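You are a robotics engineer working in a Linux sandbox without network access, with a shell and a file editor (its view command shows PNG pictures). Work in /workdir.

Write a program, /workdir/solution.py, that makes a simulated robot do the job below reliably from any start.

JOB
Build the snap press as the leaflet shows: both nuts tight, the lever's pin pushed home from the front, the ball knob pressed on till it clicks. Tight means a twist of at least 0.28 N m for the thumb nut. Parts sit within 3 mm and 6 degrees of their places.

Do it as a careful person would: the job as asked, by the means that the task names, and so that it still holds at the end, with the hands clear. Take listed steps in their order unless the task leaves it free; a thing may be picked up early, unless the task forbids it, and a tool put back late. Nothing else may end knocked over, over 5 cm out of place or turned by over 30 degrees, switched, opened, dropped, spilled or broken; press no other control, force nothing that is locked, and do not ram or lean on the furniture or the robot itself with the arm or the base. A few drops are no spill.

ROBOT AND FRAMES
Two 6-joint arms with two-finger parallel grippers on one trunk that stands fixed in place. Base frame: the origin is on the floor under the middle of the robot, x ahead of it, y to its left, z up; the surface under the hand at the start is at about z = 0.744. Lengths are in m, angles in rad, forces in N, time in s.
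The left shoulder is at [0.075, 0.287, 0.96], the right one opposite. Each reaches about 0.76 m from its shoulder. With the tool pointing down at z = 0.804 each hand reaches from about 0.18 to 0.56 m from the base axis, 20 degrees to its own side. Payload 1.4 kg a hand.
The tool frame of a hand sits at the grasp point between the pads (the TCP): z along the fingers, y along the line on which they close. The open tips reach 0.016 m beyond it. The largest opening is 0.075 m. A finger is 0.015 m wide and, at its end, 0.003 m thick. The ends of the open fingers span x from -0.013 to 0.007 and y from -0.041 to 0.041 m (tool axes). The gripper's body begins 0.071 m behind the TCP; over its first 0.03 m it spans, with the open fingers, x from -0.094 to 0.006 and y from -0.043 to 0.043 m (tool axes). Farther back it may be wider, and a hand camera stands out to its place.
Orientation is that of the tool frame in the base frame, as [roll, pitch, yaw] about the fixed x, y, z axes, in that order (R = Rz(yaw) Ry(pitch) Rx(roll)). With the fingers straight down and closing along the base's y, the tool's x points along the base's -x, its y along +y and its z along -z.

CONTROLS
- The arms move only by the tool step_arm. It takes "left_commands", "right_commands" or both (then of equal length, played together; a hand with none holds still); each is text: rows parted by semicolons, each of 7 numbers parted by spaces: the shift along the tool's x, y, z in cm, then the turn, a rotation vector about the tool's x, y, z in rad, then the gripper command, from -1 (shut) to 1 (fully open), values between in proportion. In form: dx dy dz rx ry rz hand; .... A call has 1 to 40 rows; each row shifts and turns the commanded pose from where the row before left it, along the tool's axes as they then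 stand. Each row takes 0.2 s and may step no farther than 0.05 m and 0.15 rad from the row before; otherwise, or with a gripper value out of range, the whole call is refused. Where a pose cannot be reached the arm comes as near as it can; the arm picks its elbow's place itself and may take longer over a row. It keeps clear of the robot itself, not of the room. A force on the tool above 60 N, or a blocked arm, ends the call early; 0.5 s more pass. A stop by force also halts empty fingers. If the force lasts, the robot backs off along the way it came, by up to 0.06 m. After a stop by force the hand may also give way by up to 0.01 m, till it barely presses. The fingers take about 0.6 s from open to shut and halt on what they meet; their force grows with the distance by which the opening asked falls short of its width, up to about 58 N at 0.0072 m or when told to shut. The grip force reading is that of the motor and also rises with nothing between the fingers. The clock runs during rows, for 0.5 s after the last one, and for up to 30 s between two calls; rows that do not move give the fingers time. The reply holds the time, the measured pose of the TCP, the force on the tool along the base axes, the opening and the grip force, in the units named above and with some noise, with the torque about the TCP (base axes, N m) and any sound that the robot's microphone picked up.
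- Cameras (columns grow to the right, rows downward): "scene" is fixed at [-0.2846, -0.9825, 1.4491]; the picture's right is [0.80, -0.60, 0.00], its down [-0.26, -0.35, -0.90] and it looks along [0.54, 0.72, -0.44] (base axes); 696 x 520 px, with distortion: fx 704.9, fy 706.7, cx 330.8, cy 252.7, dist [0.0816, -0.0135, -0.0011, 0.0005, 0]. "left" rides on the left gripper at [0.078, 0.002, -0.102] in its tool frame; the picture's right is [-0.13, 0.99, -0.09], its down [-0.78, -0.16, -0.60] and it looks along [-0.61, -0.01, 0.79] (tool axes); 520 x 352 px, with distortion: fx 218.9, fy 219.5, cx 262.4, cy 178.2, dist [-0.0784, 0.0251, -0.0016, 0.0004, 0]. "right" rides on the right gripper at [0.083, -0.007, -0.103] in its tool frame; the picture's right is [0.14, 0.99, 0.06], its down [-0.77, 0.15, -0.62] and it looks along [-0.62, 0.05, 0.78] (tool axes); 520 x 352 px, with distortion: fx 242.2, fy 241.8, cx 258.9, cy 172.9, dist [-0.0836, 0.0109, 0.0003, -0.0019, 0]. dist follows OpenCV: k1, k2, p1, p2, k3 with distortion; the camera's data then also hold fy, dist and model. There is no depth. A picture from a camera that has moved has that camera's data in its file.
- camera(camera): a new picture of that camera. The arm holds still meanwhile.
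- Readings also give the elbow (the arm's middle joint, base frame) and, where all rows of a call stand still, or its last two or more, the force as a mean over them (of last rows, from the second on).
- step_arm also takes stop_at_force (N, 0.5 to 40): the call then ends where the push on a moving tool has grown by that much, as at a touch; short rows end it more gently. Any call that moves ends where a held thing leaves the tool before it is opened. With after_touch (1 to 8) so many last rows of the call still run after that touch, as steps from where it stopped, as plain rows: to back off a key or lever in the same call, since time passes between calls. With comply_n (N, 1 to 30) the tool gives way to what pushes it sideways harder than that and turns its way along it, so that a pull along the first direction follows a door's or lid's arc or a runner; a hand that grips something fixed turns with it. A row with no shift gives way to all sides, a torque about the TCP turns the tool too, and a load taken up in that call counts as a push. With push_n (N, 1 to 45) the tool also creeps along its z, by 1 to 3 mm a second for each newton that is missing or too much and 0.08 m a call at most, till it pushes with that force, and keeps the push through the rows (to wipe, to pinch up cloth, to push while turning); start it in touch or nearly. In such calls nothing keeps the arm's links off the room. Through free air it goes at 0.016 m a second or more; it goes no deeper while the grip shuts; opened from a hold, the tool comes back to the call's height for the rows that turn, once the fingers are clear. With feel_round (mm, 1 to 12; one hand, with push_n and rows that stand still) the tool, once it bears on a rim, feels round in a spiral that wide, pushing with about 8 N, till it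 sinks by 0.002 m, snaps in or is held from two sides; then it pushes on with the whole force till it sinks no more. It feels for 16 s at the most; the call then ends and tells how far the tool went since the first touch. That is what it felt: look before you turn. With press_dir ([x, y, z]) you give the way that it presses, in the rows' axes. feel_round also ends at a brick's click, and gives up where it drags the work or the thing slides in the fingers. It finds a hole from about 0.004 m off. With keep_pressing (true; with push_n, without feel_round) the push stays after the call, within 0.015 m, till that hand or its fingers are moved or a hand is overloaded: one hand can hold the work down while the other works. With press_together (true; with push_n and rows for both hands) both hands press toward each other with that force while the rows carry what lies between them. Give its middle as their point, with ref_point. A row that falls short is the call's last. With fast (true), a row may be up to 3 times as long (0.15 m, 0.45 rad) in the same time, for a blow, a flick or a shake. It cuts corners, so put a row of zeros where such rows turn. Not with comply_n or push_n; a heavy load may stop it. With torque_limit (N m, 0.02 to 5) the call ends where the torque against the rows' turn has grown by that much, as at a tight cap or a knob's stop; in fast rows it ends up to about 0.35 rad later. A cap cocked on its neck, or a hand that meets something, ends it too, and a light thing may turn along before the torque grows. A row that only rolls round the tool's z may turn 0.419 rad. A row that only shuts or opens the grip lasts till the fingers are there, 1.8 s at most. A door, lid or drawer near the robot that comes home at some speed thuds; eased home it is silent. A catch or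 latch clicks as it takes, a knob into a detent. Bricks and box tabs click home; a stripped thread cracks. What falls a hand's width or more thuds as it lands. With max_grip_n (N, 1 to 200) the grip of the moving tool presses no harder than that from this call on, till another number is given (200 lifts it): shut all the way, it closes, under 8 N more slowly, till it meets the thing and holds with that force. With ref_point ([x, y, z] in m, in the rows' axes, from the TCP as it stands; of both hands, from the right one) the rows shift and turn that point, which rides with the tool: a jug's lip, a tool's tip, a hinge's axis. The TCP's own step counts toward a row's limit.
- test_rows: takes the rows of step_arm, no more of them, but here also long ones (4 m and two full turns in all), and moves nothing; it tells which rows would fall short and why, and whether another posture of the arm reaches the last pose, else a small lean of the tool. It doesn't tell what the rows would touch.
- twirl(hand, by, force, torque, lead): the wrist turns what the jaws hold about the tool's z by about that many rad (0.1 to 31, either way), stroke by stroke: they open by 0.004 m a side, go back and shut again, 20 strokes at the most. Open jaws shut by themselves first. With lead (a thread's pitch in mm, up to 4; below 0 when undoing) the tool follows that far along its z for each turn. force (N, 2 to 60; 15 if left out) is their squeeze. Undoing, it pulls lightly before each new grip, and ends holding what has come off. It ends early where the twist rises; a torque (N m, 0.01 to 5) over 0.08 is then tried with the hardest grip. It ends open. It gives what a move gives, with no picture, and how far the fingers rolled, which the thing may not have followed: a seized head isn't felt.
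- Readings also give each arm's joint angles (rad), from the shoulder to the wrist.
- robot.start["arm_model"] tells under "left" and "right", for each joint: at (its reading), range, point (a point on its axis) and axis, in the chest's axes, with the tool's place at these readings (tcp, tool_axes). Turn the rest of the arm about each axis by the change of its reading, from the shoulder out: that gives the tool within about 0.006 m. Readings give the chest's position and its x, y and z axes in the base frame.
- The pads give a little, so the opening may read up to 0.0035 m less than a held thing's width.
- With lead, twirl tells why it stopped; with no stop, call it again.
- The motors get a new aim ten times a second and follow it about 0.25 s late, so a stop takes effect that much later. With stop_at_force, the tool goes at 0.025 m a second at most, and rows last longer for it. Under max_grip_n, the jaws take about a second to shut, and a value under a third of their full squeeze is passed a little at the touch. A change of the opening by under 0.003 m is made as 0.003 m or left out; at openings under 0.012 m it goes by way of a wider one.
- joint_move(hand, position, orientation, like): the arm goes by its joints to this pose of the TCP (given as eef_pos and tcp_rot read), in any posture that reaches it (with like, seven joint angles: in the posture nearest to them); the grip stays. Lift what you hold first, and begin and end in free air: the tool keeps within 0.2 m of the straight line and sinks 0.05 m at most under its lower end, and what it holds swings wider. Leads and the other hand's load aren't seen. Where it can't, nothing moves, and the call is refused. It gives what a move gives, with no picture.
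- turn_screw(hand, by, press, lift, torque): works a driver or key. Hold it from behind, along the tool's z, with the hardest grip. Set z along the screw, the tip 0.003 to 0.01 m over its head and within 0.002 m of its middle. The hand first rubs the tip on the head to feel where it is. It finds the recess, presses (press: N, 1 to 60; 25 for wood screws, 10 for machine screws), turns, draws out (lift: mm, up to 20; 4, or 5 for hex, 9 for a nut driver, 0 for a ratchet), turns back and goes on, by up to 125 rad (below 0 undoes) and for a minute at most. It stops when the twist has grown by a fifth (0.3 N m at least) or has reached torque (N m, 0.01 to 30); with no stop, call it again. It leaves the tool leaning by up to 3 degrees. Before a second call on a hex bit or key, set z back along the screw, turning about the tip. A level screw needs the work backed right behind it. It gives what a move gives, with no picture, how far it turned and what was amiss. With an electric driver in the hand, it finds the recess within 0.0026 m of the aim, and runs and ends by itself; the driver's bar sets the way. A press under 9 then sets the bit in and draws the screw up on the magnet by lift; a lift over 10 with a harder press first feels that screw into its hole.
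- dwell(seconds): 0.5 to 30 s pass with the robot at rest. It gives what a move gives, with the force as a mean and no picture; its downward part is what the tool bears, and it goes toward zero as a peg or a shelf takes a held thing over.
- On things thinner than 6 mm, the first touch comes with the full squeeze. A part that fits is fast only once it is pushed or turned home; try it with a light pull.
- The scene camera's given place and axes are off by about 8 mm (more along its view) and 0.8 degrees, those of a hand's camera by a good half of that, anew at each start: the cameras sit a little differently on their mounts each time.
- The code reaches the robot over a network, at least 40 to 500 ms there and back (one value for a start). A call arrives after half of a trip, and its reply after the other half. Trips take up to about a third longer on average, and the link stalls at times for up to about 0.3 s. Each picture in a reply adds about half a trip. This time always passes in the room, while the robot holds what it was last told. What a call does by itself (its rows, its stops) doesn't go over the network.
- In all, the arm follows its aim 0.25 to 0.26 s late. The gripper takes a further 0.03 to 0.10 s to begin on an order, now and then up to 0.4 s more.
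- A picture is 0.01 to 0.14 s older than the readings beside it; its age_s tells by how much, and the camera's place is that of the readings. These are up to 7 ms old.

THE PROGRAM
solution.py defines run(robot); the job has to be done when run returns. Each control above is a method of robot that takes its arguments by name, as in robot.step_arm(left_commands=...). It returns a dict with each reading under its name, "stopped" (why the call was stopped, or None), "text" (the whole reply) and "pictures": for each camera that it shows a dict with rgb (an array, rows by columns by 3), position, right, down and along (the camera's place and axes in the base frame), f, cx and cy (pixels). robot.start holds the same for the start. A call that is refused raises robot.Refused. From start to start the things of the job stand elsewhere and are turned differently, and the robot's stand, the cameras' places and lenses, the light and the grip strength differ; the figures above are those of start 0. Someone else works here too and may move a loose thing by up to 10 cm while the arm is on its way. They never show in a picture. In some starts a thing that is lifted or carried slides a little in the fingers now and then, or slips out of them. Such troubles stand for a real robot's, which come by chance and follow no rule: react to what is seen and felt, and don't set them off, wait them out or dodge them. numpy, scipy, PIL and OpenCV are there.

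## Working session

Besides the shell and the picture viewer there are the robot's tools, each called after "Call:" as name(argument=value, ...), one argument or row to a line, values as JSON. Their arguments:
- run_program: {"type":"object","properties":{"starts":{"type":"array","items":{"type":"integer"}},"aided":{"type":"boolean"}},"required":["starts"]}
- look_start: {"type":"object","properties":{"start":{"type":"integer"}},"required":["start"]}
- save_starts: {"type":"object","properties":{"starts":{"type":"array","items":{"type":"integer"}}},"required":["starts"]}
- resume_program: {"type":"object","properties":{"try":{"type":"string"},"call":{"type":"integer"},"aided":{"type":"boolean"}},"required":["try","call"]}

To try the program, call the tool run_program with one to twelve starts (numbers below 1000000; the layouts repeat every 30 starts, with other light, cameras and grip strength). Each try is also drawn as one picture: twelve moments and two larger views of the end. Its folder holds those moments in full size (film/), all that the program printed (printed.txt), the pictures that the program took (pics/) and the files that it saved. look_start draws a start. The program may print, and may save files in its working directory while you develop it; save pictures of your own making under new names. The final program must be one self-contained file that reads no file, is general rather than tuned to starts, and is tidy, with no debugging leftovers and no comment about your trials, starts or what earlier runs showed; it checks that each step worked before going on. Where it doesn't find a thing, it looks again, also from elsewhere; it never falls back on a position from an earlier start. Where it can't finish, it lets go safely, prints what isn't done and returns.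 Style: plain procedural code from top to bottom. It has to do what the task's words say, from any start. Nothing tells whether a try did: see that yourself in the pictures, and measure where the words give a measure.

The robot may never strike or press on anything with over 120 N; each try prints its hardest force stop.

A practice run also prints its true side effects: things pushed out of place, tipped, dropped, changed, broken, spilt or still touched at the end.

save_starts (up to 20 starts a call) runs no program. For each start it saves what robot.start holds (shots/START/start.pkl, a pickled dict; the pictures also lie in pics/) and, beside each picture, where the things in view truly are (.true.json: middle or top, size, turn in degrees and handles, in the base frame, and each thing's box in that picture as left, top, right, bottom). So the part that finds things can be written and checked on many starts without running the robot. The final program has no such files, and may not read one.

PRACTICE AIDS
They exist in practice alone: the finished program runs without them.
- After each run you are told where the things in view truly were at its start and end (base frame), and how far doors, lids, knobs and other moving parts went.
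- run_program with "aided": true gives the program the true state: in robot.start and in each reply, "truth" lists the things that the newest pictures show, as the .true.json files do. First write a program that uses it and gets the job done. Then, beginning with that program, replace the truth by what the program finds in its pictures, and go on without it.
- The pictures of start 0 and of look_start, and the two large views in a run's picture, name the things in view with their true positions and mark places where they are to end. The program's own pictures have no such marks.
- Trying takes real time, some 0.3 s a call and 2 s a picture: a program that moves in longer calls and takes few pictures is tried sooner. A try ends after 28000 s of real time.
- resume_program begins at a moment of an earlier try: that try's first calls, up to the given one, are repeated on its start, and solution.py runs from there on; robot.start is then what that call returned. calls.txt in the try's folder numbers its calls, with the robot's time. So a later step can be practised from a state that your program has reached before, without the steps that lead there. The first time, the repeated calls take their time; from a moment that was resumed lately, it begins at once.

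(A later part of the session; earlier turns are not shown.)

View /workdir/view/a.png

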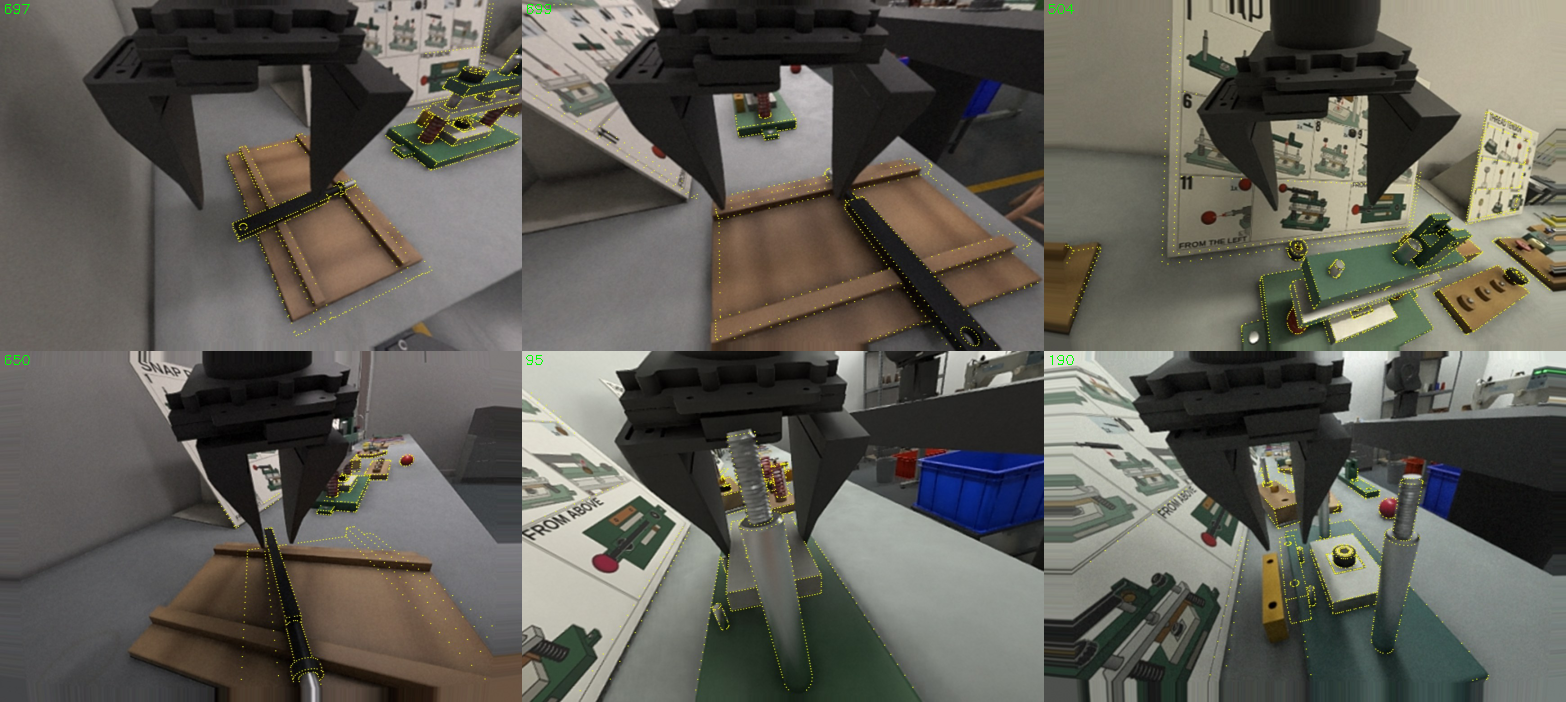

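```bash
cd /workdir; wc -l src/*; cat src/a_geometry.py src/b_shapes.py src/c_belief.py
```

```text
  161 src/a_geometry.py
  127 src/b_shapes.py
  182 src/c_belief.py
  213 src/d_vision.py
  135 src/e_search.py
   94 src/f_motion.py
  119 src/g_clear.py
  202 src/h_grasps.py
  194 src/i_looking.py
  198 src/j_handling.py
  119 src/k_fitting.py
   64 src/l_nuts.py
  138 src/m_job.py
 1946 total
"""Builds the snap press with two arms, guided by the hand cameras.

The parts are modelled by their edges. A Kalman filter fits these edges to every picture and so
keeps track of the parts and of the errors of the arms' readings. Grasps and paths are searched
against the same models. Poses are 4 x 4 matrices; shapes are given in mm, all else is in m.
"""
import itertools
import re

import cv2
import numpy as np
from scipy.spatial import ConvexHull
from scipy.spatial.distance import cdist
from scipy.spatial.transform import Rotation

HANDS = ('left', 'right')
OTHER = {'left': 'right', 'right': 'left'}
DEG = np.pi / 180
MM = 0.001
EX, EY, EZ = np.eye(3)

# ---------------------------------------------------------------- poses


def pose(position=(0, 0, 0), rotvec=(0, 0, 0)):
    position, rotvec = np.broadcast_arrays(np.asarray(position, float), np.asarray(rotvec, float))
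    out = np.zeros(position.shape[:-1] + (4, 4))
    out[..., :3, :3] = Rotation.from_rotvec(np.array(rotvec).reshape(-1, 3)).as_matrix().reshape(out[..., :3, :3].shape)
    out[..., :3, 3] = position
    out[..., 3, 3] = 1
    return out


def shift(x=0.0, y=0.0, z=0.0):
    return pose(np.stack(np.broadcast_arrays(x, y, z), -1))


def turn(axis, degrees):
    return pose(rotvec=np.asarray(degrees, float)[..., None] * DEG * axis)


def inverse(frame):
    out = frame.copy()
    out[..., :3, :3] = np.swapaxes(frame[..., :3, :3], -1, -2)
    out[..., :3, 3:] = -out[..., :3, :3] @ frame[..., :3, 3:]
    return out


def apply(frame, points):
    return points @ np.swapaxes(frame[..., :3, :3], -1, -2) + frame[..., None, :3, 3]


def rotvec_of(frame):
    return Rotation.from_matrix(frame[..., :3, :3].reshape(-1, 3, 3)).as_rotvec().reshape(frame.shape[:-2] + (3,))


def nudged(frame, step):
    """Shifts a frame by step[:3] and turns it about its own origin by step[3:], in the outer axes."""
    out = pose(rotvec=step[..., 3:6]) @ frame
    out[..., :3, 3] = frame[..., :3, 3] + step[..., :3]
    return out


def difference(frame, start):
    """The step that nudges start into frame."""
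    return np.concatenate([frame[..., :3, 3] - start[..., :3, 3], rotvec_of(frame @ inverse(start))], -1)


def length(vectors):
    return np.sqrt((vectors * vectors).sum(-1))


def unit(vectors):
    return vectors / (length(vectors)[..., None] + 1e-12)


def grid(*values):
    return [a.ravel() for a in np.meshgrid(*values, indexing='ij')]


def best_apart(merit, marks, count):
    """The best entries whose marks lie at least 1 apart."""
    merit, chosen = merit.copy(), []
    while len(chosen) < count and merit.max() > -1:
        chosen.append(merit.argmax())
        merit[length(marks - marks[chosen[-1]]) < 1] = -1
    return chosen


def pointing(yaw=0.0, pitch=0.0, roll=0.0):
    """A tool that points down, then leans by pitch towards the heading yaw (degrees)."""
    return turn(EZ, yaw) @ turn(EY, 180 - np.asarray(pitch)) @ turn(EZ, roll)


# ---------------------------------------------------------------- the arms

FOOT = {'left': np.array([0.06, 0.3, 0.96]), 'right': np.array([0.06, -0.3, 0.96])}
LINKS = np.array([[0, 0, 0], [0.02, 0, 0], [0, 0, 0.264], [0.245, 0, 0.06], [0.0739, 0, 0], [0, 0, 0]])
AXES = np.array([EZ, EY, EY, EY, EZ, EX])
FLANGE = shift(0.1664, 0, -0.044) @ turn(EY, 90)
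LOWEST = np.array([-2.5, -1.535, -1.535, -1.535, -1.535, -2.059])
HIGHEST = np.array([2.5, 2.059, 1.483, 1.535, 1.535, 2.059])
STRETCHED = -np.arctan2(0.245, 0.06)
STIFFNESS = np.array([80, 80, 80, 10, 10, 10])
FRICTION = np.array([0.0055, 0.011, 0.008, 0.004, 0.004, 0.006])
OPEN = 0.075


def joint_frames(hand, joints):
    """The frames of the six joints and of the tool."""
    steps = pose(LINKS, joints[..., None] * AXES)
    frames = [pose(FOOT[hand]) @ steps[..., 0, :, :]]
    for k in range(1, 6):
        frames.append(frames[-1] @ steps[..., k, :, :])
    return frames + [frames[-1] @ FLANGE]


def tool_at(hand, joints):
    return joint_frames(hand, joints)[6]


def joints_for(hand, tool):
    """The joint angles that reach a tool pose; out of reach, the elbow comes out stretched."""
    wrist = tool @ inverse(FLANGE)
    place = wrist[..., :3, 3] - FOOT[hand]
    q1 = np.arctan2(place[..., 1], place[..., 0])
    rest = turn(EZ, -q1 / DEG) @ wrist
    pitch = np.arctan2(-rest[..., 2, 0], rest[..., 0, 0])
    q5 = np.arcsin(np.clip(rest[..., 1, 0], -1, 1))
    q6 = np.arctan2(-rest[..., 1, 2], rest[..., 1, 1])
    out = length(place[..., :2]) - LINKS[1, 0] - LINKS[4, 0] * np.cos(pitch)
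    up = place[..., 2] + LINKS[4, 0] * np.sin(pitch)
    upper, fore = length(LINKS[2:4])
    bend = np.arccos(np.clip((out ** 2 + up ** 2 - upper ** 2 - fore ** 2) / (2 * upper * fore), -1, 1))
    q2 = np.arctan2(out, up) - np.arctan2(fore * np.sin(bend), upper + fore * np.cos(bend))
    q3 = bend + STRETCHED
    return np.stack([q1, q2, q3, pitch - q2 - q3, q5, q6], -1)


def room_to_move(joints):
    """The angle left before a joint meets its stop or the elbow is all but stretched."""
    stops = np.minimum(joints - LOWEST, HIGHEST - joints).min(-1)
    return np.minimum(stops, (joints[..., 2] - STRETCHED - 0.3) / 2)


def jacobian(hand, joints):
    frames = np.array(joint_frames(hand, joints))
    axes = np.einsum('kij,kj->ki', frames[:6, :3, :3], AXES)
    return np.hstack([np.cross(axes, frames[6, :3, 3] - frames[:6, :3, 3]), axes]).T


def weight_torques(hand, joints):
    frames = np.array(joint_frames(hand, joints))
    at = frames[:, :3, 3]
    masses = ((1, 1.2, (at[1] + at[2]) / 2), (2, 0.85, (at[2] + at[3]) / 2), (3, 0.45, at[4]), (5, 1.0, (at[5] + at[6]) / 2))
    moments = np.zeros((6, 3))
    for link, mass, centre in masses:
        moments[:link + 1] += np.cross(centre - at[:link + 1], -9.81 * mass * EZ)
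    return np.einsum('kij,kj,ki->k', frames[:6, :3, :3], AXES, moments)


# ---------------------------------------------------------------- shapes
# A piece is (solids, edges). A solid is (planes, centre, projector, radius): the inside of its
# planes and of a ball or cylinder. An edge row holds a point, the tangent, the normals of the two
# faces, and the radius by which the outline of something round stands off from that point.


def edge_rows(points, tangents, first=(0, 0, 0), second=(0, 0, 0), radius=0.0):
    columns = np.broadcast_arrays(points, tangents, first, second)
    return np.hstack([*columns, np.full((len(columns[0]), 1), radius)])


def line(a, b, first=(0, 0, 0), second=(0, 0, 0), radius=0.0):
    a, b = np.array([a, b], float)
    count = int(np.clip(length(b - a) / 1.5, 1, 40))
    return edge_rows(a + np.outer((np.arange(count) + 0.5) / count, b - a), unit(b - a), first, second, radius)


def spokes(radius, axis):
    angles = np.linspace(0, 360, int(12 + 2.5 * radius), endpoint=False)
    return apply(turn(axis, angles), np.roll(axis, 1)[None])[:, 0]


def prism(corners):
    corners = np.array(list(corners), float)
    planes = np.unique(ConvexHull(corners).equations.round(6) + 0.0, axis=0)
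    touches = np.abs(corners @ planes[:, :3].T + planes[:, 3]) < 0.01
    edges = []
    for i, j in itertools.combinations(range(len(planes)), 2):
        ends = corners[touches[:, i] & touches[:, j]]
        if len(ends) == 2:
            edges.append(line(*ends, planes[i, :3], planes[j, :3]))
    centre = corners.mean(0)
    return [(planes, centre, np.eye(3), length(corners - centre).max())], edges


def box(xs, ys, zs):
    return prism(itertools.product(xs, ys, zs))


def rod(radius, span, at=(0, 0, 0), axis=EZ):
    ends, out = at + np.outer(span, axis), spokes(radius, axis)
    planes = np.array([[*-axis, ends[0] @ axis], [*axis, -ends[1] @ axis]])
    edges = [edge_rows(end + radius * out, np.cross(axis, out), cap[:3], out) for end, cap in zip(ends, planes)]
    edges += [line(*ends, radius=side * radius) for side in (-1, 1)]
    return [(planes, ends.mean(0), np.eye(3) - np.outer(axis, axis), radius)], edges


def bore(radius, span, at=(0, 0, 0), axis=EZ):
    out = spokes(radius, axis)
    return [], [edge_rows(at + level * axis + radius * out, np.cross(axis, out), side * axis, side * axis)
                for level, side in zip(span, (-1, 1))]


def window(half, span):
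    corners = half * np.array([(1, 1), (-1, 1), (-1, -1), (1, -1)])
    return [], [line((*corners[k - 1], level), (*corners[k], level), side * EZ, side * EZ)
                for k in range(4) for level, side in zip(span, (-1, 1))]


def ball(radius, height):
    tangents = Rotation.random(48, 0).apply(EX)
    return [(np.array([[0, 0, -1, 0]]), height * EZ, np.eye(3), radius)], [edge_rows(height * EZ, tangents, radius=radius)]


def distance_to(solids, points):
    """A lower bound of the distance; negative inside."""
    return np.min([np.maximum((points @ planes[:, :3].T + planes[:, 3]).max(-1), length((points - centre) @ projector) - radius)
                   for planes, centre, projector, radius in solids], 0)


def shape(colour, *pieces, painted=1):
    """The first solids have the colour. Short edges, which tell the most, tend to come first."""
    solids = [solid for piece in pieces for solid in piece[0]]
    lines = [rows for piece in pieces for rows in piece[1]]
    edges = np.vstack(lines)[np.argsort(np.hstack([RANDOM.exponential(len(rows) ** 0.7, len(rows)) for rows in lines]))]
    filled = sum(distance_to(solids, edges[:, :3] + a * edges[:, 6:9] + b * edges[:, 9:12]) < -0.05
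                 for a, b in ((0.3, 0.3), (0.3, -0.3), (-0.3, 0.3)))
    edges = edges[(filled % 2 == 0) | (edges[:, 12] != 0)]
    girth = np.abs(edges[:, 12:]) * np.sqrt(np.maximum(1 - edges[:, 3:6] ** 2, 0))
    low, high = (edges[:, :3] - girth).min(0), (edges[:, :3] + girth).max(0)
    inside = low + (high - low) * (np.outer(np.arange(2000), [0.8192, 0.6710, 0.5497]) % 1)
    inside = inside[distance_to(solids[:painted], inside) < -1]
    rim = np.c_[edges[:, :3], np.abs(edges[:, 12])]
    rim = rim[best_apart(length(rim - rim.mean(0)) + rim[:, 3], rim / (4 + length(high - low) / 15), 60)]
    return dict(colour=colour, solids=solids, edges=edges, low=low, high=high, rim=rim, inside=inside[:25], middle=inside.mean(0))


RANDOM = np.random.default_rng(0)
POSTS = [(0, 70, 0), (0, -70, 0)]
PIVOT = (0, -24, 47)
EASEL = shift(z=3) @ turn(EY, -60.4)
PRINTED = [((x, -204, 0), (x, 204, 0)) for x in (11, 99, 188, 276)] + [((11, y, 0), (276, y, 0)) for y in (-204, 204)]
SHAPES = {
    'base': shape('green', box((-47.5, 51), (-99.7, 99.7), (0, 17)), box((-12, 12), (-122, 122), (0, 7)),
                  box((-14, 14), (-14, 14), (17, 31)), bore(6.1, (17, 31)),
                  *[rod(7, (17, 102), at) for at in POSTS], *[rod(3.7, (102, 127), at) for at in POSTS],
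                  rod(2.6, (17, 35), (39, 28, 0)), rod(2.6, (17, 35), (39, -28, 0))),
    'die table': shape('white', *[(box(xs, ys, (0, 14))[0], []) for side in (-1, 1) for xs, ys in (
                           ((-26, 26), (14.5 * side, 42 * side)), ((14.5 * side, 26 * side), (-42, 42)))],
                       ([], box((-26, 26), (-42, 42), (0, 14))[1]), window(14.5, (0, 14)), painted=4),
    'lower die': shape('dark', rod(11, (0, 11)), rod(5.75, (-13, 0)), bore(8, (5, 11.3)), bore(4.6, (5, 11.3))),
    'fence': shape('yellow', box((-8, 8), (-42, 42), (0, 27)), bore(3.3, (0, 27), (0, 28, 0)), bore(3.3, (0, 27), (0, -28, 0))),
    'spring': shape('red', rod(10.2, (0, 50)), bore(7.7, (0, 50))),
    'guide bar': shape('white', box((-15, 15), (-88, 88), (0, 12)), bore(6.4, (0, 12)), *[bore(7.5, (0, 12), at) for at in POSTS]),
    'ram': shape('steel', rod(6, (8, 62)), rod(10, (0, 8)), rod(6, (-26, 0))),
    'head': shape('green', box((-15, 15), (-88, 88), (0, 14)), box((5.5, 12), (-37, -13), (14, 58)),
                  box((-12, -5.5), (-37, -13), (14, 58)), box((-5.5, 5.5), (-37, -13), (14, 37)),
                  bore(6.4, (0, 14)), bore(4.1, (-12, 12), PIVOT, EX), *[bore(4.4, (0, 14), at) for at in POSTS]),
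    'nut': shape('dark', rod(13.4, (0, 13)), bore(5.9, (0, 13)), bore(4.3, (0, 13))),
    'lever': shape('dark', box((-5, 5), (-9, 110), (-9, 9)), bore(4.2, (-5, 5), axis=EX),
                   rod(5, (110, 133), axis=EY), rod(8, (133, 138), axis=EY), rod(5, (138, 158), axis=EY), painted=3),
    'pin': shape('yellow', rod(8.75, (0, 13.4)), rod(3.8, (-27, 0))),
    'knob': shape('red', ball(16.6, 13.8), bore(9.2, (0,)), bore(5.4, (0,))),
    'rack': shape('wood', box((-28, 28), (-84, 84), (0, 36))),
    'peg board': shape('wood', box((-26, 26), (-108, 108), (0, 13.5))),
    'parts board': shape('wood', box((-114, 114), (-73, 73), (0, 6)), box((-114, 114), (43, 52.5), (6, 17.5)),
                         box((-114, 114), (-52.5, -43), (6, 17.5))),
    'other board': shape('wood', box((-57, 57), (-57, 57), (0, 13.5)), (box((-46, 46), (-46, 46), (13.5, 42))[0], [])),
    'leaflet': shape('paper', prism(apply(EASEL, np.transpose(grid((0, 308), (-214, 214), (-3, 0))))),
                     (box((6, 200), (-214, 214), (0, 6))[0], [line(*ends) for ends in apply(EASEL, np.array(PRINTED))])),
}
FINGER_RIM = np.array([(6.5, 0, 16), (6.5, 2.7, 16), (6.5, 5.3, 2), (6.5, 6.9, -8), (6.5, 10.4, -18), (6.5, 15.5, -30)])
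FINGER = prism([(6, 0, 16), (-6, 0, 16), (6, 3, 16), (-6, 3, 16), (-50, 0, -45), (-50, 21, -45),
                (10, 0, -62), (10, 27, -62), (-56, 0, -62), (-56, 27, -62)])[0]
PALM = box((-94, 11), (-52, 52), (-190, -59))[0]


# ---------------------------------------------------------------- what is known
# A thing has a frame (in the room, or in the hand that holds it) and a size. An arm has errors:
# 6 joint offsets, 4 sags, 6 for its foot, 7 that change as it moves, and 6 for its camera's mount.

ARM_DOUBT = np.r_[[0.02] * 3, [0.05] * 3, 0.001, 0.001, 0.005, 0.005, [0.006] * 3, [0.015] * 3,
                  0.002, [0.0005] * 3, [0.0025] * 3, [0.0045] * 3, [0.006] * 3]
PLAY = slice(16, 23)
REACH_DOUBT = np.r_[0, [0.01] * 3, [0.015] * 3]
BACKLASH = 0.003
arms = {}
things = {}
state = {}


def begin(robot):
    things.clear()
    state.update(robot=robot, spread=np.diag(np.r_[ARM_DOUBT, ARM_DOUBT, np.zeros(7 * 22)] ** 2))
    for k, hand in enumerate(HANDS):
        arms[hand] = dict(errors=np.zeros(len(ARM_DOUBT)), slots=np.arange(len(ARM_DOUBT)) + k * len(ARM_DOUBT),
                          opening=OPEN, bias=np.zeros(6), load=np.zeros(6))
        arms[hand]['errors'][6:10] = 0.0012, 0.0012, 0.008, 0.008
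    take_readings(robot.start)
    for hand, arm in arms.items():
        arm.update(aim=arm['read'], mount=inverse(arm['read']) @ camera_reading(robot.start['pictures'][hand]))


def camera_reading(picture):
    axes = Rotation.from_matrix(np.c_[picture['right'], picture['down'], picture['along']])
    return pose(picture['position'], axes.as_rotvec())


def strain_of(hand, joints):
    """The joint torques with which a pressing arm bears on what it touches."""
    arm = arms[hand]
    if not arm['load'].any():
        return np.zeros(6)
    lead = joints_for(hand, arm['aim']) - arm['bias'] - joints
    return STIFFNESS * (lead - np.clip(lead, -FRICTION / 2, FRICTION / 2))


def take_readings(reply):
    state['readings'] = reply
    for hand, arm in arms.items():
        read = pose(reply[hand + '_eef_pos'], Rotation.from_euler('xyz', reply[hand + '_tcp_rot']).as_rotvec())
        joints = joints_for(hand, read)
        weight = weight_torques(hand, joints) - reply.setdefault(hand + '_strain', strain_of(hand, joints))
        hanging = arm.get('joints', joints) + np.sign(weight) * (np.abs(weight) > 0.1) * 10
        joints = reply.setdefault(hand + '_links', np.clip(hanging, joints - BACKLASH, joints + BACKLASH))
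        moved = np.abs(joints - arm.get('joints', joints))
        arm.update(read=read, joints=joints, width=reply[hand + '_width'], squeeze=reply[hand + '_grip_force'],
                   force=np.array(reply.get(hand + '_mean force', reply[hand + '_ft_force'])),
                   torque=np.array(reply[hand + '_ft_torque']))
        sag = weight[:, None] * np.eye(4)[[0, 0, 1, 2, 3, 3]]
        arm['to_joints'] = np.hstack([np.eye(6), sag, np.zeros((6, 6)), np.eye(6, 1), np.zeros((6, 12))])
        arm['to_tool'] = np.hstack([np.zeros((6, 10)), lever_arm(read[:3, 3] - FOOT[hand]), np.eye(6, 13, 1)])
        kept = np.exp(-np.maximum(np.r_[moved[0], [moved.sum() / 40] * 6] - 0.0002, 0) / 0.02)
        slots, spread = arm['slots'][PLAY], state['spread']
        arm['errors'][PLAY] *= kept
        spread[slots] *= kept[:, None]
        spread[:, slots] *= kept
        spread[slots, slots] += (1 - kept ** 2) * (ARM_DOUBT[PLAY] ** 2 + (REACH_DOUBT * max(STRETCHED + 0.9 - joints[2], 0)) ** 2)
    correct(np.zeros(len(state['spread'])))


def lever_arm(offset):
    """Carries a small step of a rigid body over to a point that lies at this offset."""
    out = np.eye(6)
    out[:3, 3:] = np.cross(offset, np.eye(3))
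    return out


def in_axes_of(frame):
    out = np.eye(7)
    out[:6, :6] = np.kron(np.eye(2), frame[:3, :3].T)
    return out


def correct(change):
    for hand, arm in arms.items():
        errors = arm['errors'] = arm['errors'] + change[arm['slots']]
        arm['tool'] = nudged(tool_at(hand, arm['joints'] + arm['to_joints'] @ errors), arm['to_tool'] @ errors)
    for thing in things.values():
        step = change[thing['slots']]
        thing['frame'] = nudged(thing['frame'], step)
        thing['size'] *= 1 + step[6]


def fuse(slopes, surprise, noise):
    """The Kalman update by a measurement that differs by surprise from what was expected."""
    cross = slopes @ state['spread']
    gain = np.linalg.solve(cross @ slopes.T + np.diag(np.square(noise) + np.zeros(len(slopes))), cross).T
    spread = state['spread'] - gain @ cross
    state['spread'] = (spread + spread.T) / 2
    correct(gain @ surprise)


def camera_frame(hand):
    arm = arms[hand]
    return arm['tool'] @ nudged(arm['mount'], arm['errors'][-6:])


def frame_of(name):
    thing = things[name]
    return arms[thing['hand']]['tool'] @ thing['frame'] if thing['hand'] else thing['frame']


def tool_slopes(hand, point):
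    """How a point that rides with the tool shifts and turns with each unknown."""
    arm = arms[hand]
    out = np.zeros((7, len(state['spread'])))
    out[:6, arm['slots']] = lever_arm(point - arm['tool'][:3, 3]) @ (jacobian(hand, arm['joints']) @ arm['to_joints'] + arm['to_tool'])
    return out


def camera_slopes(hand, point):
    out = tool_slopes(hand, point)
    out[:6, arms[hand]['slots'][-6:]] = lever_arm(point - camera_frame(hand)[:3, 3]) @ in_axes_of(arms[hand]['tool']).T[:6, :6]
    return out


def slopes_of(name, point=None):
    thing, origin = things[name], frame_of(name)[:3, 3]
    out = np.eye(7, len(state['spread']), thing['slots'][0])
    if thing['hand']:
        out = in_axes_of(arms[thing['hand']]['tool']).T @ out + tool_slopes(thing['hand'], origin)
    if point is not None:
        out[:6] = lever_arm(point - origin) @ out[:6]
    return out


def believe(name, frame, size, slopes, doubt, hand=None):
    """Sets a thing anew: it follows the other unknowns by slopes, and is doubted beyond that."""
    slots = 2 * len(ARM_DOUBT) + 7 * len(things) + np.arange(7)
    thing = things.setdefault(name, dict(slots=slots, shape=SHAPES[kind_of(name)], built=name == 'base', fast=False))
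    if hand:
        frame, slopes = inverse(arms[hand]['tool']) @ frame, in_axes_of(arms[hand]['tool']) @ slopes
    thing.update(frame=frame, size=size, hand=hand, lost=False)
    spread, slots = state['spread'], thing['slots']
    cross = slopes @ spread
    spread[slots], spread[:, slots] = cross, cross.T
    spread[np.ix_(slots, slots)] = cross @ slopes.T
    loosen(name, doubt)


def loosen(name, doubt):
    slots = things[name]['slots']
    state['spread'][slots, slots] += np.square(doubt) + 1e-12


def doubt_of(across, up, tilt, yaw, size=0.0):
    """From mm and degrees."""
    return np.array([across * MM, across * MM, up * MM, tilt * DEG, tilt * DEG, yaw * DEG, size])


def believe_on(name, support, place, doubt):
    """Sets a thing at a place (mm) in the frame of its support."""
    frame = placed(support, place)
    believe(name, frame, things[support]['size'], slopes_of(support, frame[:3, 3]), doubt)


def scaled(place, size):
    out = place.copy()
    out[..., :3, 3] *= size * MM
    return out


def placed(support, place):
    return frame_of(support) @ scaled(place, things[support]['size'])


def kind_of(name):
    return name.rstrip(' 12')


def present():
    return [name for name, thing in things.items() if not thing['lost']]


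def table_height():
    return things['base']['frame'][2, 3]
```

```bash
cd /workdir; cat src/d_vision.py src/e_search.py
```

```text
# ---------------------------------------------------------------- pictures

CANVAS = np.array([580, 390])
MIRROR = np.diag([1.0, -1, 1, 1])


def develop(hand, picture):
    """Undoes the distortion and works out the edges and colours of a picture."""
    lens = np.array([[picture['f'], 0, picture['cx']], [0, picture['fy'], picture['cy']], [0, 0, 1]])
    ideal = np.array([[picture['f'], 0, CANVAS[0] / 2], [0, picture['f'], CANVAS[1] / 2], [0, 0, 1]])
    maps = cv2.initUndistortRectifyMap(lens, np.array(picture['dist']), None, ideal, tuple(CANVAS), cv2.CV_32FC1)
    rgb = cv2.remap(np.float32(picture['rgb']), *maps, cv2.INTER_CUBIC, borderMode=cv2.BORDER_REPLICATE)
    valid = cv2.remap(np.ones(picture['rgb'].shape[:2], np.uint8), *maps, cv2.INTER_NEAREST)
    shot = dict(hand=hand, f=picture['f'], rgb=rgb, camera=camera_frame(hand), readings=state['readings'], seen={})
    shot['valid'] = cv2.erode(valid, np.ones((9, 9)), borderValue=0)
    shot['clear'] = cv2.erode(np.uint8(depth_map(shot, gripper_solids(hand)) > 0.5), np.ones((9, 9))) * shot['valid']
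    rgb = np.maximum(rgb, 0) * (120 / np.median(rgb[shot['clear'] > 0][::7] + 1, axis=0))
    grey = rgb @ np.float32([0.3, 0.59, 0.11])
    red, green, blue = np.moveaxis(np.log(cv2.GaussianBlur(rgb, (0, 0), 1) + 8), 2, 0)
    plain = ramp(np.abs(red - green) + np.abs(green - blue), 0.5, 0.25)
    light = green - np.log(cv2.medianBlur(np.uint8(np.minimum(grey * 0.7, 255)), 81) / np.float32(0.7) + 8)
    shot['colours'] = dict(
        green=ramp(green - red, 0.12, 0.3), red=ramp(red - green, 0.5, 0.8) * ramp(green - blue, 1.0, 0.6),
        yellow=ramp(green - blue, 0.4, 0.9), wood=ramp(red - blue, 0.25, 0.5) * ramp(red - green, 0.8, 0.55),
        white=ramp(light, 0.05, 0.35) * plain, paper=ramp(grey, 110, 160) * plain, steel=plain,
        dark=ramp(np.maximum(red, green) - np.log(128), -0.3, -0.8))
    return with_image(shot, cv2.GaussianBlur(np.dstack([grey, 0.7 * (rgb[..., 0] - grey), 0.5 * (rgb[..., 2] - grey)]), (0, 0), 0.5))


def with_image(shot, image):
    smooth = cv2.GaussianBlur(image, (0, 0), 0.7)
    gx, gy = cv2.Sobel(smooth, -1, 1, 0) / 8, cv2.Sobel(smooth, -1, 0, 1) / 8
    xx, xy, yy = (gx * gx).sum(2), (gx * gy).sum(2), (gy * gy).sum(2)
    return dict(shot, image=image, lines=np.dstack([xx - yy, 2 * xy]) * (shot['valid'] / (xx + yy + 16))[..., None])


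def coils_filled(shot, frame):
    """The picture with the gaps shut between the coils of a spring that has this frame in the camera's axes."""
    ends = apply(frame, np.outer((0.022, 0.028), EZ))
    half = np.clip(np.diff(ends[:, :2] / ends[:, 2:], axis=0)[0] * shot['f'] / 2, -10, 10).round().astype(int)
    stroke = cv2.line(np.zeros((21, 21), np.uint8), (10 - half).tolist(), (10 + half).tolist(), 1)
    return with_image(shot, cv2.morphologyEx(shot['image'] * np.float32([0.6, -1.5, 1]), cv2.MORPH_OPEN, stroke))


def ramp(values, none, full):
    return np.float32(np.clip((values - none) / (full - none), 0, 1))


def sample(image, pixels, method=cv2.INTER_LINEAR):
    return cv2.remap(image, np.float32(np.clip(pixels, -50, 1000)), None, method)


def gripper_solids(hand):
    tool, half = arms[hand]['tool'], shift(y=arms[hand]['width'] / 2)
    return [(PALM, tool, 1), (FINGER, tool @ half, 1), (FINGER, tool @ MIRROR @ half, 1)]


def depth_behind(eye, points, bodies, grown=-0.15):
    """How far points lie behind the first of the bodies (solids, frame, size), these being grown by some mm."""
    free = np.ones(len(points))
    for solids, frame, size in bodies:
        local = apply(inverse(frame), np.vstack([eye, points])) / (size * MM)
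        start, rays = local[0], local[1:] - local[0]
        for planes, centre, projector, radius in solids:
            origin, course = (start - centre) @ projector, rays @ projector
            a, b = (course * course).sum(1), course @ origin
            root = np.sqrt(np.maximum(b * b - a * (origin @ origin - (radius + grown) ** 2), 0))
            if root.any():
                rates = planes[:, :3] @ rays.T + 1e-9
                crossing = (grown - planes[:, :3] @ start - planes[:, 3])[:, None] / rates
                enter = np.maximum(np.where(rates < 0, crossing, 0).max(0), (-b - root) / a)
                leave = np.minimum(np.where(rates > 0, crossing, 1).min(0), (-b + root) / a)
                free = np.where(enter < np.minimum(leave, free), enter, free)
    return (1 - free) * length(points - eye)


def depth_map(shot, bodies):
    columns, rows = np.meshgrid(np.arange(2, CANVAS[0], 5), np.arange(2, CANVAS[1], 5))
    rays = np.c_[(np.c_[columns.ravel(), rows.ravel()] - CANVAS / 2) / shot['f'], np.ones(rows.size)]
    depth = 1 - depth_behind(shot['camera'][:3, 3], apply(shot['camera'], rays), bodies, 1) / length(rays)
    return np.float32(depth).reshape(rows.shape).repeat(5, 0).repeat(5, 1)


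def outline(edges, frame, size, f):
    """Projects edges by frames in the camera's axes: points, pixels, normals, and which face the camera."""
    rotation, size = np.swapaxes(frame[..., :3, :3], -1, -2), np.float32(size * MM)[..., None]
    points, tangents = apply(frame, edges[:, :3] * size[..., None]), edges[:, 3:6] @ rotation
    towards = -(points @ frame[..., :3, :3])
    facing = ((towards * edges[:, 6:9]).sum(-1) >= 0) | ((towards * edges[:, 9:12]).sum(-1) >= 0)
    if edges[:, 12].any():
        sideways, radius = np.cross(tangents, points), edges[:, 12] * size
        points = points + sideways * (radius / np.sqrt(np.maximum((sideways * sideways).sum(-1) - radius ** 2, 1e-5)))[..., None]
    flat = points[..., :2] / np.maximum(points[..., 2:], 0.02)
    normals = unit(tangents[..., :2] - flat * tangents[..., 2:])[..., ::-1] * np.float32([1, -1])
    return points, flat * f + np.float32(CANVAS / 2), normals, facing & (points[..., 2] > 0.03)


def doubled(normals):
    return np.stack([normals[..., 0] ** 2 - normals[..., 1] ** 2, 2 * normals[..., 0] * normals[..., 1]], -1)


def visible_edges(shot, edges, frame, size, bodies):
    camera = shot['camera']
    points, pixels, normals, shown = outline(edges, inverse(camera) @ frame, size, shot['f'])
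    shown &= sample(shot['valid'], pixels[None], cv2.INTER_NEAREST)[0] > 0
    if shown.any():
        sight = camera[:3, 3], apply(camera, points[shown])
        shown[shown] = np.maximum(depth_behind(*sight, bodies), depth_behind(*sight, shot['grippers'], 1.2)) < 1.2 * MM
    cells = np.c_[pixels // 3, doubled(normals) > 0.5][shown] @ [4000, 4, 2, 1]
    return edges[shown][np.sort(np.unique(cells, return_index=True)[1])][:260]


def all_bodies(without=()):
    return [(things[name]['shape']['solids'], frame_of(name), things[name]['size']) for name in present() if name not in without]


def nearest_edges(shot, pixels, normals, reach):
    """How far along its normal each pixel is from an edge in the picture, and how clear that edge is."""
    steps = np.arange(-reach - 1, reach + 1.01, 0.5)
    across = pixels[:, None] + steps[:, None] * normals[:, None]
    along = (normals[:, ::-1] * [1, -1])[:, None]
    profile = sum(sample(shot['image'], across + k * along, cv2.INTER_CUBIC) for k in (-1, 0, 1)) / 3
    slope = length(profile[:, 2:] - profile[:, :-2])
    before, here, after, steps = slope[:, :-2], slope[:, 1:-1], slope[:, 2:], steps[2:-2]
    clarity = ((here > before) & (here >= after) & (here > 2.5)) * here / (here + 5)
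    best = np.arange(len(pixels)), (clarity * np.exp(-(steps / reach) ** 2)).argmax(1)
    return (steps + 0.25 * np.clip((before - after) / np.minimum(before - 2 * here + after, -1e-6), -1, 1))[best], clarity[best]


def fit_edges(shot, edges, frame, size, spread):
    """The step of a frame (camera's axes) and size that lays the edges on the picture's; its weight; the share that fits."""
    def project(step):
        moved = nudged(frame, step)
        points, pixels, normals, _ = outline(edges, moved, size * (1 + step[6]), shot['f'])
        offsets = (points - moved[:3, 3])[:, None]
        motion = np.hstack([np.eye(3) + 0 * offsets, np.cross(np.eye(3), offsets), offsets]) / points[:, None, 2:]
        return pixels, normals, shot['f'] * motion[..., :2] - (pixels - CANVAS / 2)[:, None] * motion[..., 2:]

    root = np.linalg.cholesky(spread + 1e-11 * np.eye(7))
    best = np.zeros(7)
    pixels, normals, flow = project(best)
    scatter = np.sqrt(np.einsum('nik,ij,njk->', flow, spread, flow) / len(flow) / 2)
    if scatter > 1.2:
        tries = 1.2 * RANDOM.normal(size=(int(min(200 * scatter, 2000)), 7))
        for blur in np.geomspace(min(scatter / 2 + 0.5, 5), 1, 5):
            lines = sample(cv2.GaussianBlur(shot['lines'], (0, 0), blur), pixels[:120] + np.tensordot(tries @ root.T, flow[:120], (1, 1)))
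            merit = (lines * doubled(normals[:120])).sum(2).mean(1) - 0.001 * (tries * tries).sum(1)
            tries = np.tile(tries[np.argsort(-merit)[:10]], (30, 1))
            tries[10:] += RANDOM.normal(size=(290, 7)) * 0.6 * blur / scatter
        best = tries[0]
    for reach in (3, 2, 1.5):
        pixels, normals, flow = project(root @ best)
        offsets, clarity = nearest_edges(shot, pixels, normals, reach)
        slopes = (flow * normals[:, None]).sum(2)
        rows = slopes @ root
        wanted = offsets + rows @ best
        for tolerance in (reach, reach / 2, 0.6):
            agree = clarity / (1 + ((wanted - rows @ best) / tolerance) ** 2) ** 2
            weights = agree / (0.3 ** 2 * (1 + len(agree) / 30))
            best = np.linalg.solve((rows.T * weights) @ rows + np.eye(7), (rows.T * weights) @ wanted)
    share = np.mean(clarity * (np.abs(wanted - rows @ best) < 0.7))
    return root @ best, (slopes.T * weights) @ slopes, (slopes.T * weights) @ wanted, share


def fuse_fit(slopes, weight, pull, flaws=np.zeros(7)):
    """Flaws are what the fit may be off by however sharp the edges are."""
    damping = np.linalg.inv(np.eye(7) + weight * flaws ** 2)
    values, vectors = np.linalg.eigh(damping @ weight)
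    values = np.sqrt(np.maximum(values, 1e-3))
    fuse((vectors * values).T @ slopes, damping @ pull @ vectors / values, 1.0)


def fit_fingers(shot):
    """Corrects the camera's mount by the outline of the empty fingers."""
    hand = shot['hand']
    tool, camera = arms[hand]['tool'], camera_frame(hand)
    rims = [(FINGER_RIM + EY * arms[hand]['width'] / MM / 2) * [1, side, 1] for side in (-1, 1)]
    edges = np.vstack([line(a, b) for rim in rims for a, b in [*zip(rim, rim[1:]), rim[:2], rim[:2]]])
    slopes = in_axes_of(camera) @ (tool_slopes(hand, tool[:3, 3]) - camera_slopes(hand, tool[:3, 3]))
    _, weight, pull, share = fit_edges(shot, edges, inverse(camera) @ tool, 1, slopes @ state['spread'] @ slopes.T)
    if share > 0.6:
        fuse_fit(slopes, weight, pull)
    return share


def fit_thing(shot, name, least=0.4):
    """Fits a thing to a picture. Gives the share of its edges that fit, or None if too few are in view."""
    thing, frame, hand = things[name], frame_of(name), shot['hand']
    camera = shot['camera'] = camera_frame(hand)
    edges = visible_edges(shot, thing['shape']['edges'], frame, thing['size'], all_bodies())
    if len(edges) < max(16, 0.07 * len(thing['shape']['edges'])):
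        return None
    slopes = in_axes_of(camera) @ (slopes_of(name) - camera_slopes(hand, frame[:3, 3]))
    pixels = outline(edges, inverse(camera) @ frame, thing['size'], shot['f'])[1]
    distance, flaw = length(frame[:3, 3] - camera[:3, 3]), 0.001 + 0.25 / length(pixels.std(0))
    flaws = np.r_[distance * np.array([0.0006, 0.0006, flaw]), flaw, flaw, flaw, 2 * flaw]
    spread = slopes @ state['spread'] @ slopes.T + np.diag(flaws ** 2)
    slots = arms[hand]['slots'][PLAY][1:] if name == 'base' else thing['slots'][:6]
    jolt = slopes[:, slots] * (doubt_of(1.5, 1.5, 1, 1) if thing['hand'] or name == 'base' else doubt_of(1.5, 0.2, 0.2, 1))[:6]
    view = coils_filled(shot, inverse(camera) @ frame) if kind_of(name) == 'spring' else shot
    near, wide = [fit_edges(view, edges, inverse(camera) @ frame, thing['size'], spread + more) for more in (0, jolt @ jolt.T)]
    jolted = wide[3] > max(near[3], least) + 0.07
    step, weight, pull, share = wide if jolted else near
    if jolted:
        state['spread'][slots, slots] += np.linalg.solve(slopes[:6, slots], step[:6]) ** 2 + doubt_of(0.3, 0.3, 0.2, 0.2)[:6] ** 2
    if share > least:
        fuse_fit(slopes, weight, pull, flaws)
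        shot['camera'] = camera_frame(hand)
    shot['seen'][name] = share
    shot.setdefault('jolted', {})[name] = jolted
    return share


# ---------------------------------------------------------------- finding things

# How each kind may rest on the table (mm), and by how much its height, tilt and size may differ from that.
LYING = turn(EX, 90)
SEARCH_ROUNDS = ((3.5, 0.6, 40), (2.8, 0.7, 25), (2, 0.6, 16), (1.6, 0.45, 10), (1.3, 0.3, 7), (1, 0.2, 4), (0.8, 0.15, 3), (0.7, 0.08, 1))
ALIKE = {'yellow': 'wood'}
RESTS = {
    'base': ([pose()], (0.012, 3, 3, 0)),
    'leaflet': ([pose()], (0, 0, 0, 0.03)),
    'rack': ([pose()], (0.002, 0, 0, 0)),
    'peg board': ([pose()], (0.002, 0, 0, 0)),
    'parts board': ([pose()], (0.002, 0, 0, 0.05)),
    'other board': ([pose()], (0.002, 0, 0, 0.05)),
    'die table': ([shift(z=2)], (0.004, 3, 3, 0)),
    'fence': ([pose(), shift(z=8) @ turn(EY, 90)], (0.002, 2, 2, 0)),
    'guide bar': ([shift(z=18), pose()], (0.003, 2, 1, 0)),
    'head': ([shift(z=9), shift(z=18) @ turn(EY, 90), shift(z=18) @ turn(EY, -90)], (0.008, 7, 4, 0)),
    'lever': ([shift(z=27), shift(z=9), shift(z=23) @ turn(EY, 90), shift(z=6) @ turn(EY, 90)], (0.003, 3, 2, 0)),
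    'knob': ([pose()], (0.002, 0, 0, 0)),
    'lower die': ([shift(z=9) @ turn(EX, 68), shift(z=11) @ turn(EX, 180)], (0.003, 8, 0, 0)),
    'spring': ([pose(), shift(z=10) @ LYING], (0.004, 2, 2, 0)),
    'nut': ([pose(), shift(z=13) @ LYING], (0.004, 2, 2, 0)),
    'ram': ([shift(z=10) @ turn(EX, 94)], (0.003, 5, 0, 0)),
    'pin': ([shift(z=9) @ LYING], (0.003, 6, 0, 0)),
}


def prepare_search(shot, colour):
    """Marks what the known things hide, and which edges and colour they account for."""
    unlike = [name for name, thing in things.items() if thing['shape']['colour'] not in (colour, 'paper', ALIKE.get(colour))]
    shot['new colour'] = shot['colours'][colour] * np.where(depth_map(shot, all_bodies(unlike)) < 0.99, np.float32(0.5), 1)
    shot['depth'] = depth_map(shot, all_bodies() + shot['grippers']) * shot['clear']
    known = np.zeros(CANVAS[::-1], np.uint8)
    for name in present():
        frame, size = inverse(shot['camera']) @ frame_of(name), things[name]['size']
        _, pixels, _, facing = outline(things[name]['shape']['edges'], frame, size, shot['f'])
        known[tuple(np.clip(pixels[facing].round(), 0, CANVAS - 1).astype(int).T[::-1])] = 1
    shot['new lines'] = shot['lines'] * (1 - np.float32(0.7) * cv2.dilate(known, np.ones((5, 5))))[..., None]


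def likeness(kind, shots, frames, sizes, blur=None, count=60):
    """How well a kind, set at each of the frames, agrees with the pictures in colour and (given a blur) in edges."""
    form, frames = SHAPES[kind], np.float32(frames)
    inside, edges = np.float32(form['inside'][:count // 6] * MM), np.float32(form['edges'][:count])
    colour, colour_count, lines, line_count = 0, 0.5 * len(inside), 0, 0.4 * len(edges)
    for shot in shots:
        seen_as = np.float32(inverse(shot['camera'])) @ frames
        points = apply(seen_as, inside)
        pixels = points[..., :2] / np.maximum(points[..., 2:], 0.02) * shot['f'] + np.float32(CANVAS / 2)
        shown = points[..., 2] < sample(shot['depth'], pixels, cv2.INTER_NEAREST) + 0.015
        if not shown.any():
            continue
        colour += (sample(shot['new colour'], pixels) * shown).sum(1)
        colour_count += shown.sum(1)
        if blur:
            points, pixels, normals, shown = outline(edges, seen_as, sizes, shot['f'])
            shown &= points[..., 2] < sample(shot['depth'], pixels, cv2.INTER_NEAREST) + 0.015
            lines += ((sample(cv2.GaussianBlur(shot['new lines'], (0, 0), blur), pixels) * doubled(normals)).sum(2) * shown).sum(1)
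            line_count += shown.sum(1)
    return (0.15 + 0.85 * colour / colour_count) * (lines / line_count if blur else 1) + np.zeros(len(frames))


def search(kind, shots, low, high, level, size, yaws=range(0, 360, 12), height=None, tumbled=False):
    """The frame, size and likeness of the best match of a kind in a rectangle. Tumbled, it may lie aslant on other things."""
    rests, (rise, roll, pitch, growth) = RESTS[kind]
    if height:
        rests, rise, roll, pitch = [shift(z=height)], 0.001, 0, 0
    middle = pose(SHAPES[kind]['middle'] * MM)
    rests = scaled(np.array(rests), size) @ middle
    rests[:, :2, 3] = 0
    spots = shift(*RANDOM.uniform(low, high, (int(np.prod(np.subtract(high, low)) * 25000) + 200, 2)).T, level)
    if tumbled:
        tops = depth_behind(spots[0, :3, 3] + 20 * EZ, spots[:, :3, 3], all_bodies(('leaflet 1', 'leaflet 2')))
        spots, rise, roll, pitch = spots @ shift(z=tops * RANDOM.choice((0.5, 1), len(tops))), 0.008, 15, 15
    merit = likeness(kind, shots, spots @ turn(EZ, RANDOM.choice(yaws, len(spots))) @ rests[0] @ inverse(middle), size)
    spots = spots[best_apart(merit, spots[:, :2, 3] / 0.008, min(3000 // len(yaws), 400))]
    spot, yaw = grid(range(len(spots)), yaws)
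    frames = spots[spot] @ turn(EZ, yaw) @ rests[np.maximum(RANDOM.integers(-1, len(rests), len(spot)), 0)]
    sizes, kept = np.full(len(frames), size), 0
    swing = min(0.008 / (length(SHAPES[kind]['high'] - SHAPES[kind]['low']) * MM / 2), 0.2)
    for blur, spread, count in SEARCH_ROUNDS:
        noise = RANDOM.normal(size=(len(frames), 7)) * [0.008, 0.008, rise, roll * DEG, pitch * DEG, swing, growth] * spread
        noise[:kept] = 0
        frames = nudged(frames, noise[:, :6] * [1, 1, 1, 0, 0, 1]) @ pose(rotvec=noise[:, 3:6] * [1, 1, 0])
        frames[kept::7] = nudged(frames[kept::7], np.r_[np.zeros(5), np.pi * (len(yaws) > 20)])
        frames[kept:] = frames[kept:] @ shift(y=RANDOM.standard_cauchy(len(frames) - kept).clip(-10, 10) * 0.003 * spread)
        sizes = np.clip(sizes + noise[:, 6], size - 3 * growth, size + 3 * growth)
        merit = likeness(kind, shots, frames @ inverse(middle), sizes, blur, int(np.clip(220 / blur, 60, 220)))
        best = best_apart(merit, np.c_[frames[:, :2, 3] / 0.015, frames[:, :3, 1] * 5, frames[:, 2, 0] * 1.5], count)
        frames, sizes, kept = np.tile(frames[best], (800 // count, 1, 1)), np.tile(sizes[best], 800 // count), len(best)
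    if not roll:
        frames[0, 2, 3] = level + rests[0, 2, 3]
    return frames[0] @ inverse(middle), sizes[0], merit.max()


def find(name, shots, low, high, **options):
    """Sets a thing at its best match in a rectangle, given from the middle of the base; gives the likeness."""
    base, kind = things['base'], kind_of(name)
    if name in things:
        things[name]['lost'] = True
    for shot in shots:
        prepare_search(shot, SHAPES[kind]['colour'])
    middle = base['frame'][:2, 3]
    _, roll, _, growth = RESTS[kind][1]
    frame, size, merit = search(kind, shots, middle + low, middle + high, table_height(), 0.98 if growth else base['size'], **options)
    slopes = slopes_of('base', frame[:3, 3])
    slopes[6] *= not growth
    doubt = doubt_of(2, 0.3, 1, 0) if 'height' in options else doubt_of(3, 2 * (roll > 0), 0.4 * roll, 2, growth / 2)
    believe(name, frame, size, slopes, doubt_of(3, 3, 5, 5) if options.get('tumbled') else doubt)
    return merit


def find_base(hand, shots):
    """Finds the base while the arm's errors are still unknown, and takes their first measure from it."""
    found = []
    for shot in shots:
        shot['depth'], shot['new lines'], shot['new colour'] = np.float32(shot['clear']), shot['lines'], shot['colours']['green']
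        found.append(search('base', [shot], (0.3, -0.2), (0.62, 0.32), 0.74, 0.97, yaws=(-9, -3, 3, 9)) + (shot,))
    frame, size, merit, shot = max(found, key=lambda entry: entry[2])
    if merit < 0.07:
        return False
    seen_as = inverse(shot['camera']) @ frame
    if 'base' not in things:
        believe('base', shift(*frame[:2, 3], 0.74), size, np.zeros((7, len(state['spread']))), doubt_of(50, 8, 0, 6, 0.03))
    now = state['readings']
    take_readings(shot['readings'])
    frame = camera_frame(hand) @ scaled(seen_as, things['base']['size'] / size / MM)
    slopes = slopes_of('base') - camera_slopes(hand, frame[:3, 3])
    slopes[:3] -= np.outer(frame[:3, 3] - camera_frame(hand)[:3, 3], slopes[6])
    fuse(slopes[:6], difference(frame, frame_of('base')), doubt_of(3, 3, 1.5, 1.5)[:6])
    found = (fit_thing(shot, 'base') or 0) > 0.4
    take_readings(now)
    return found
```

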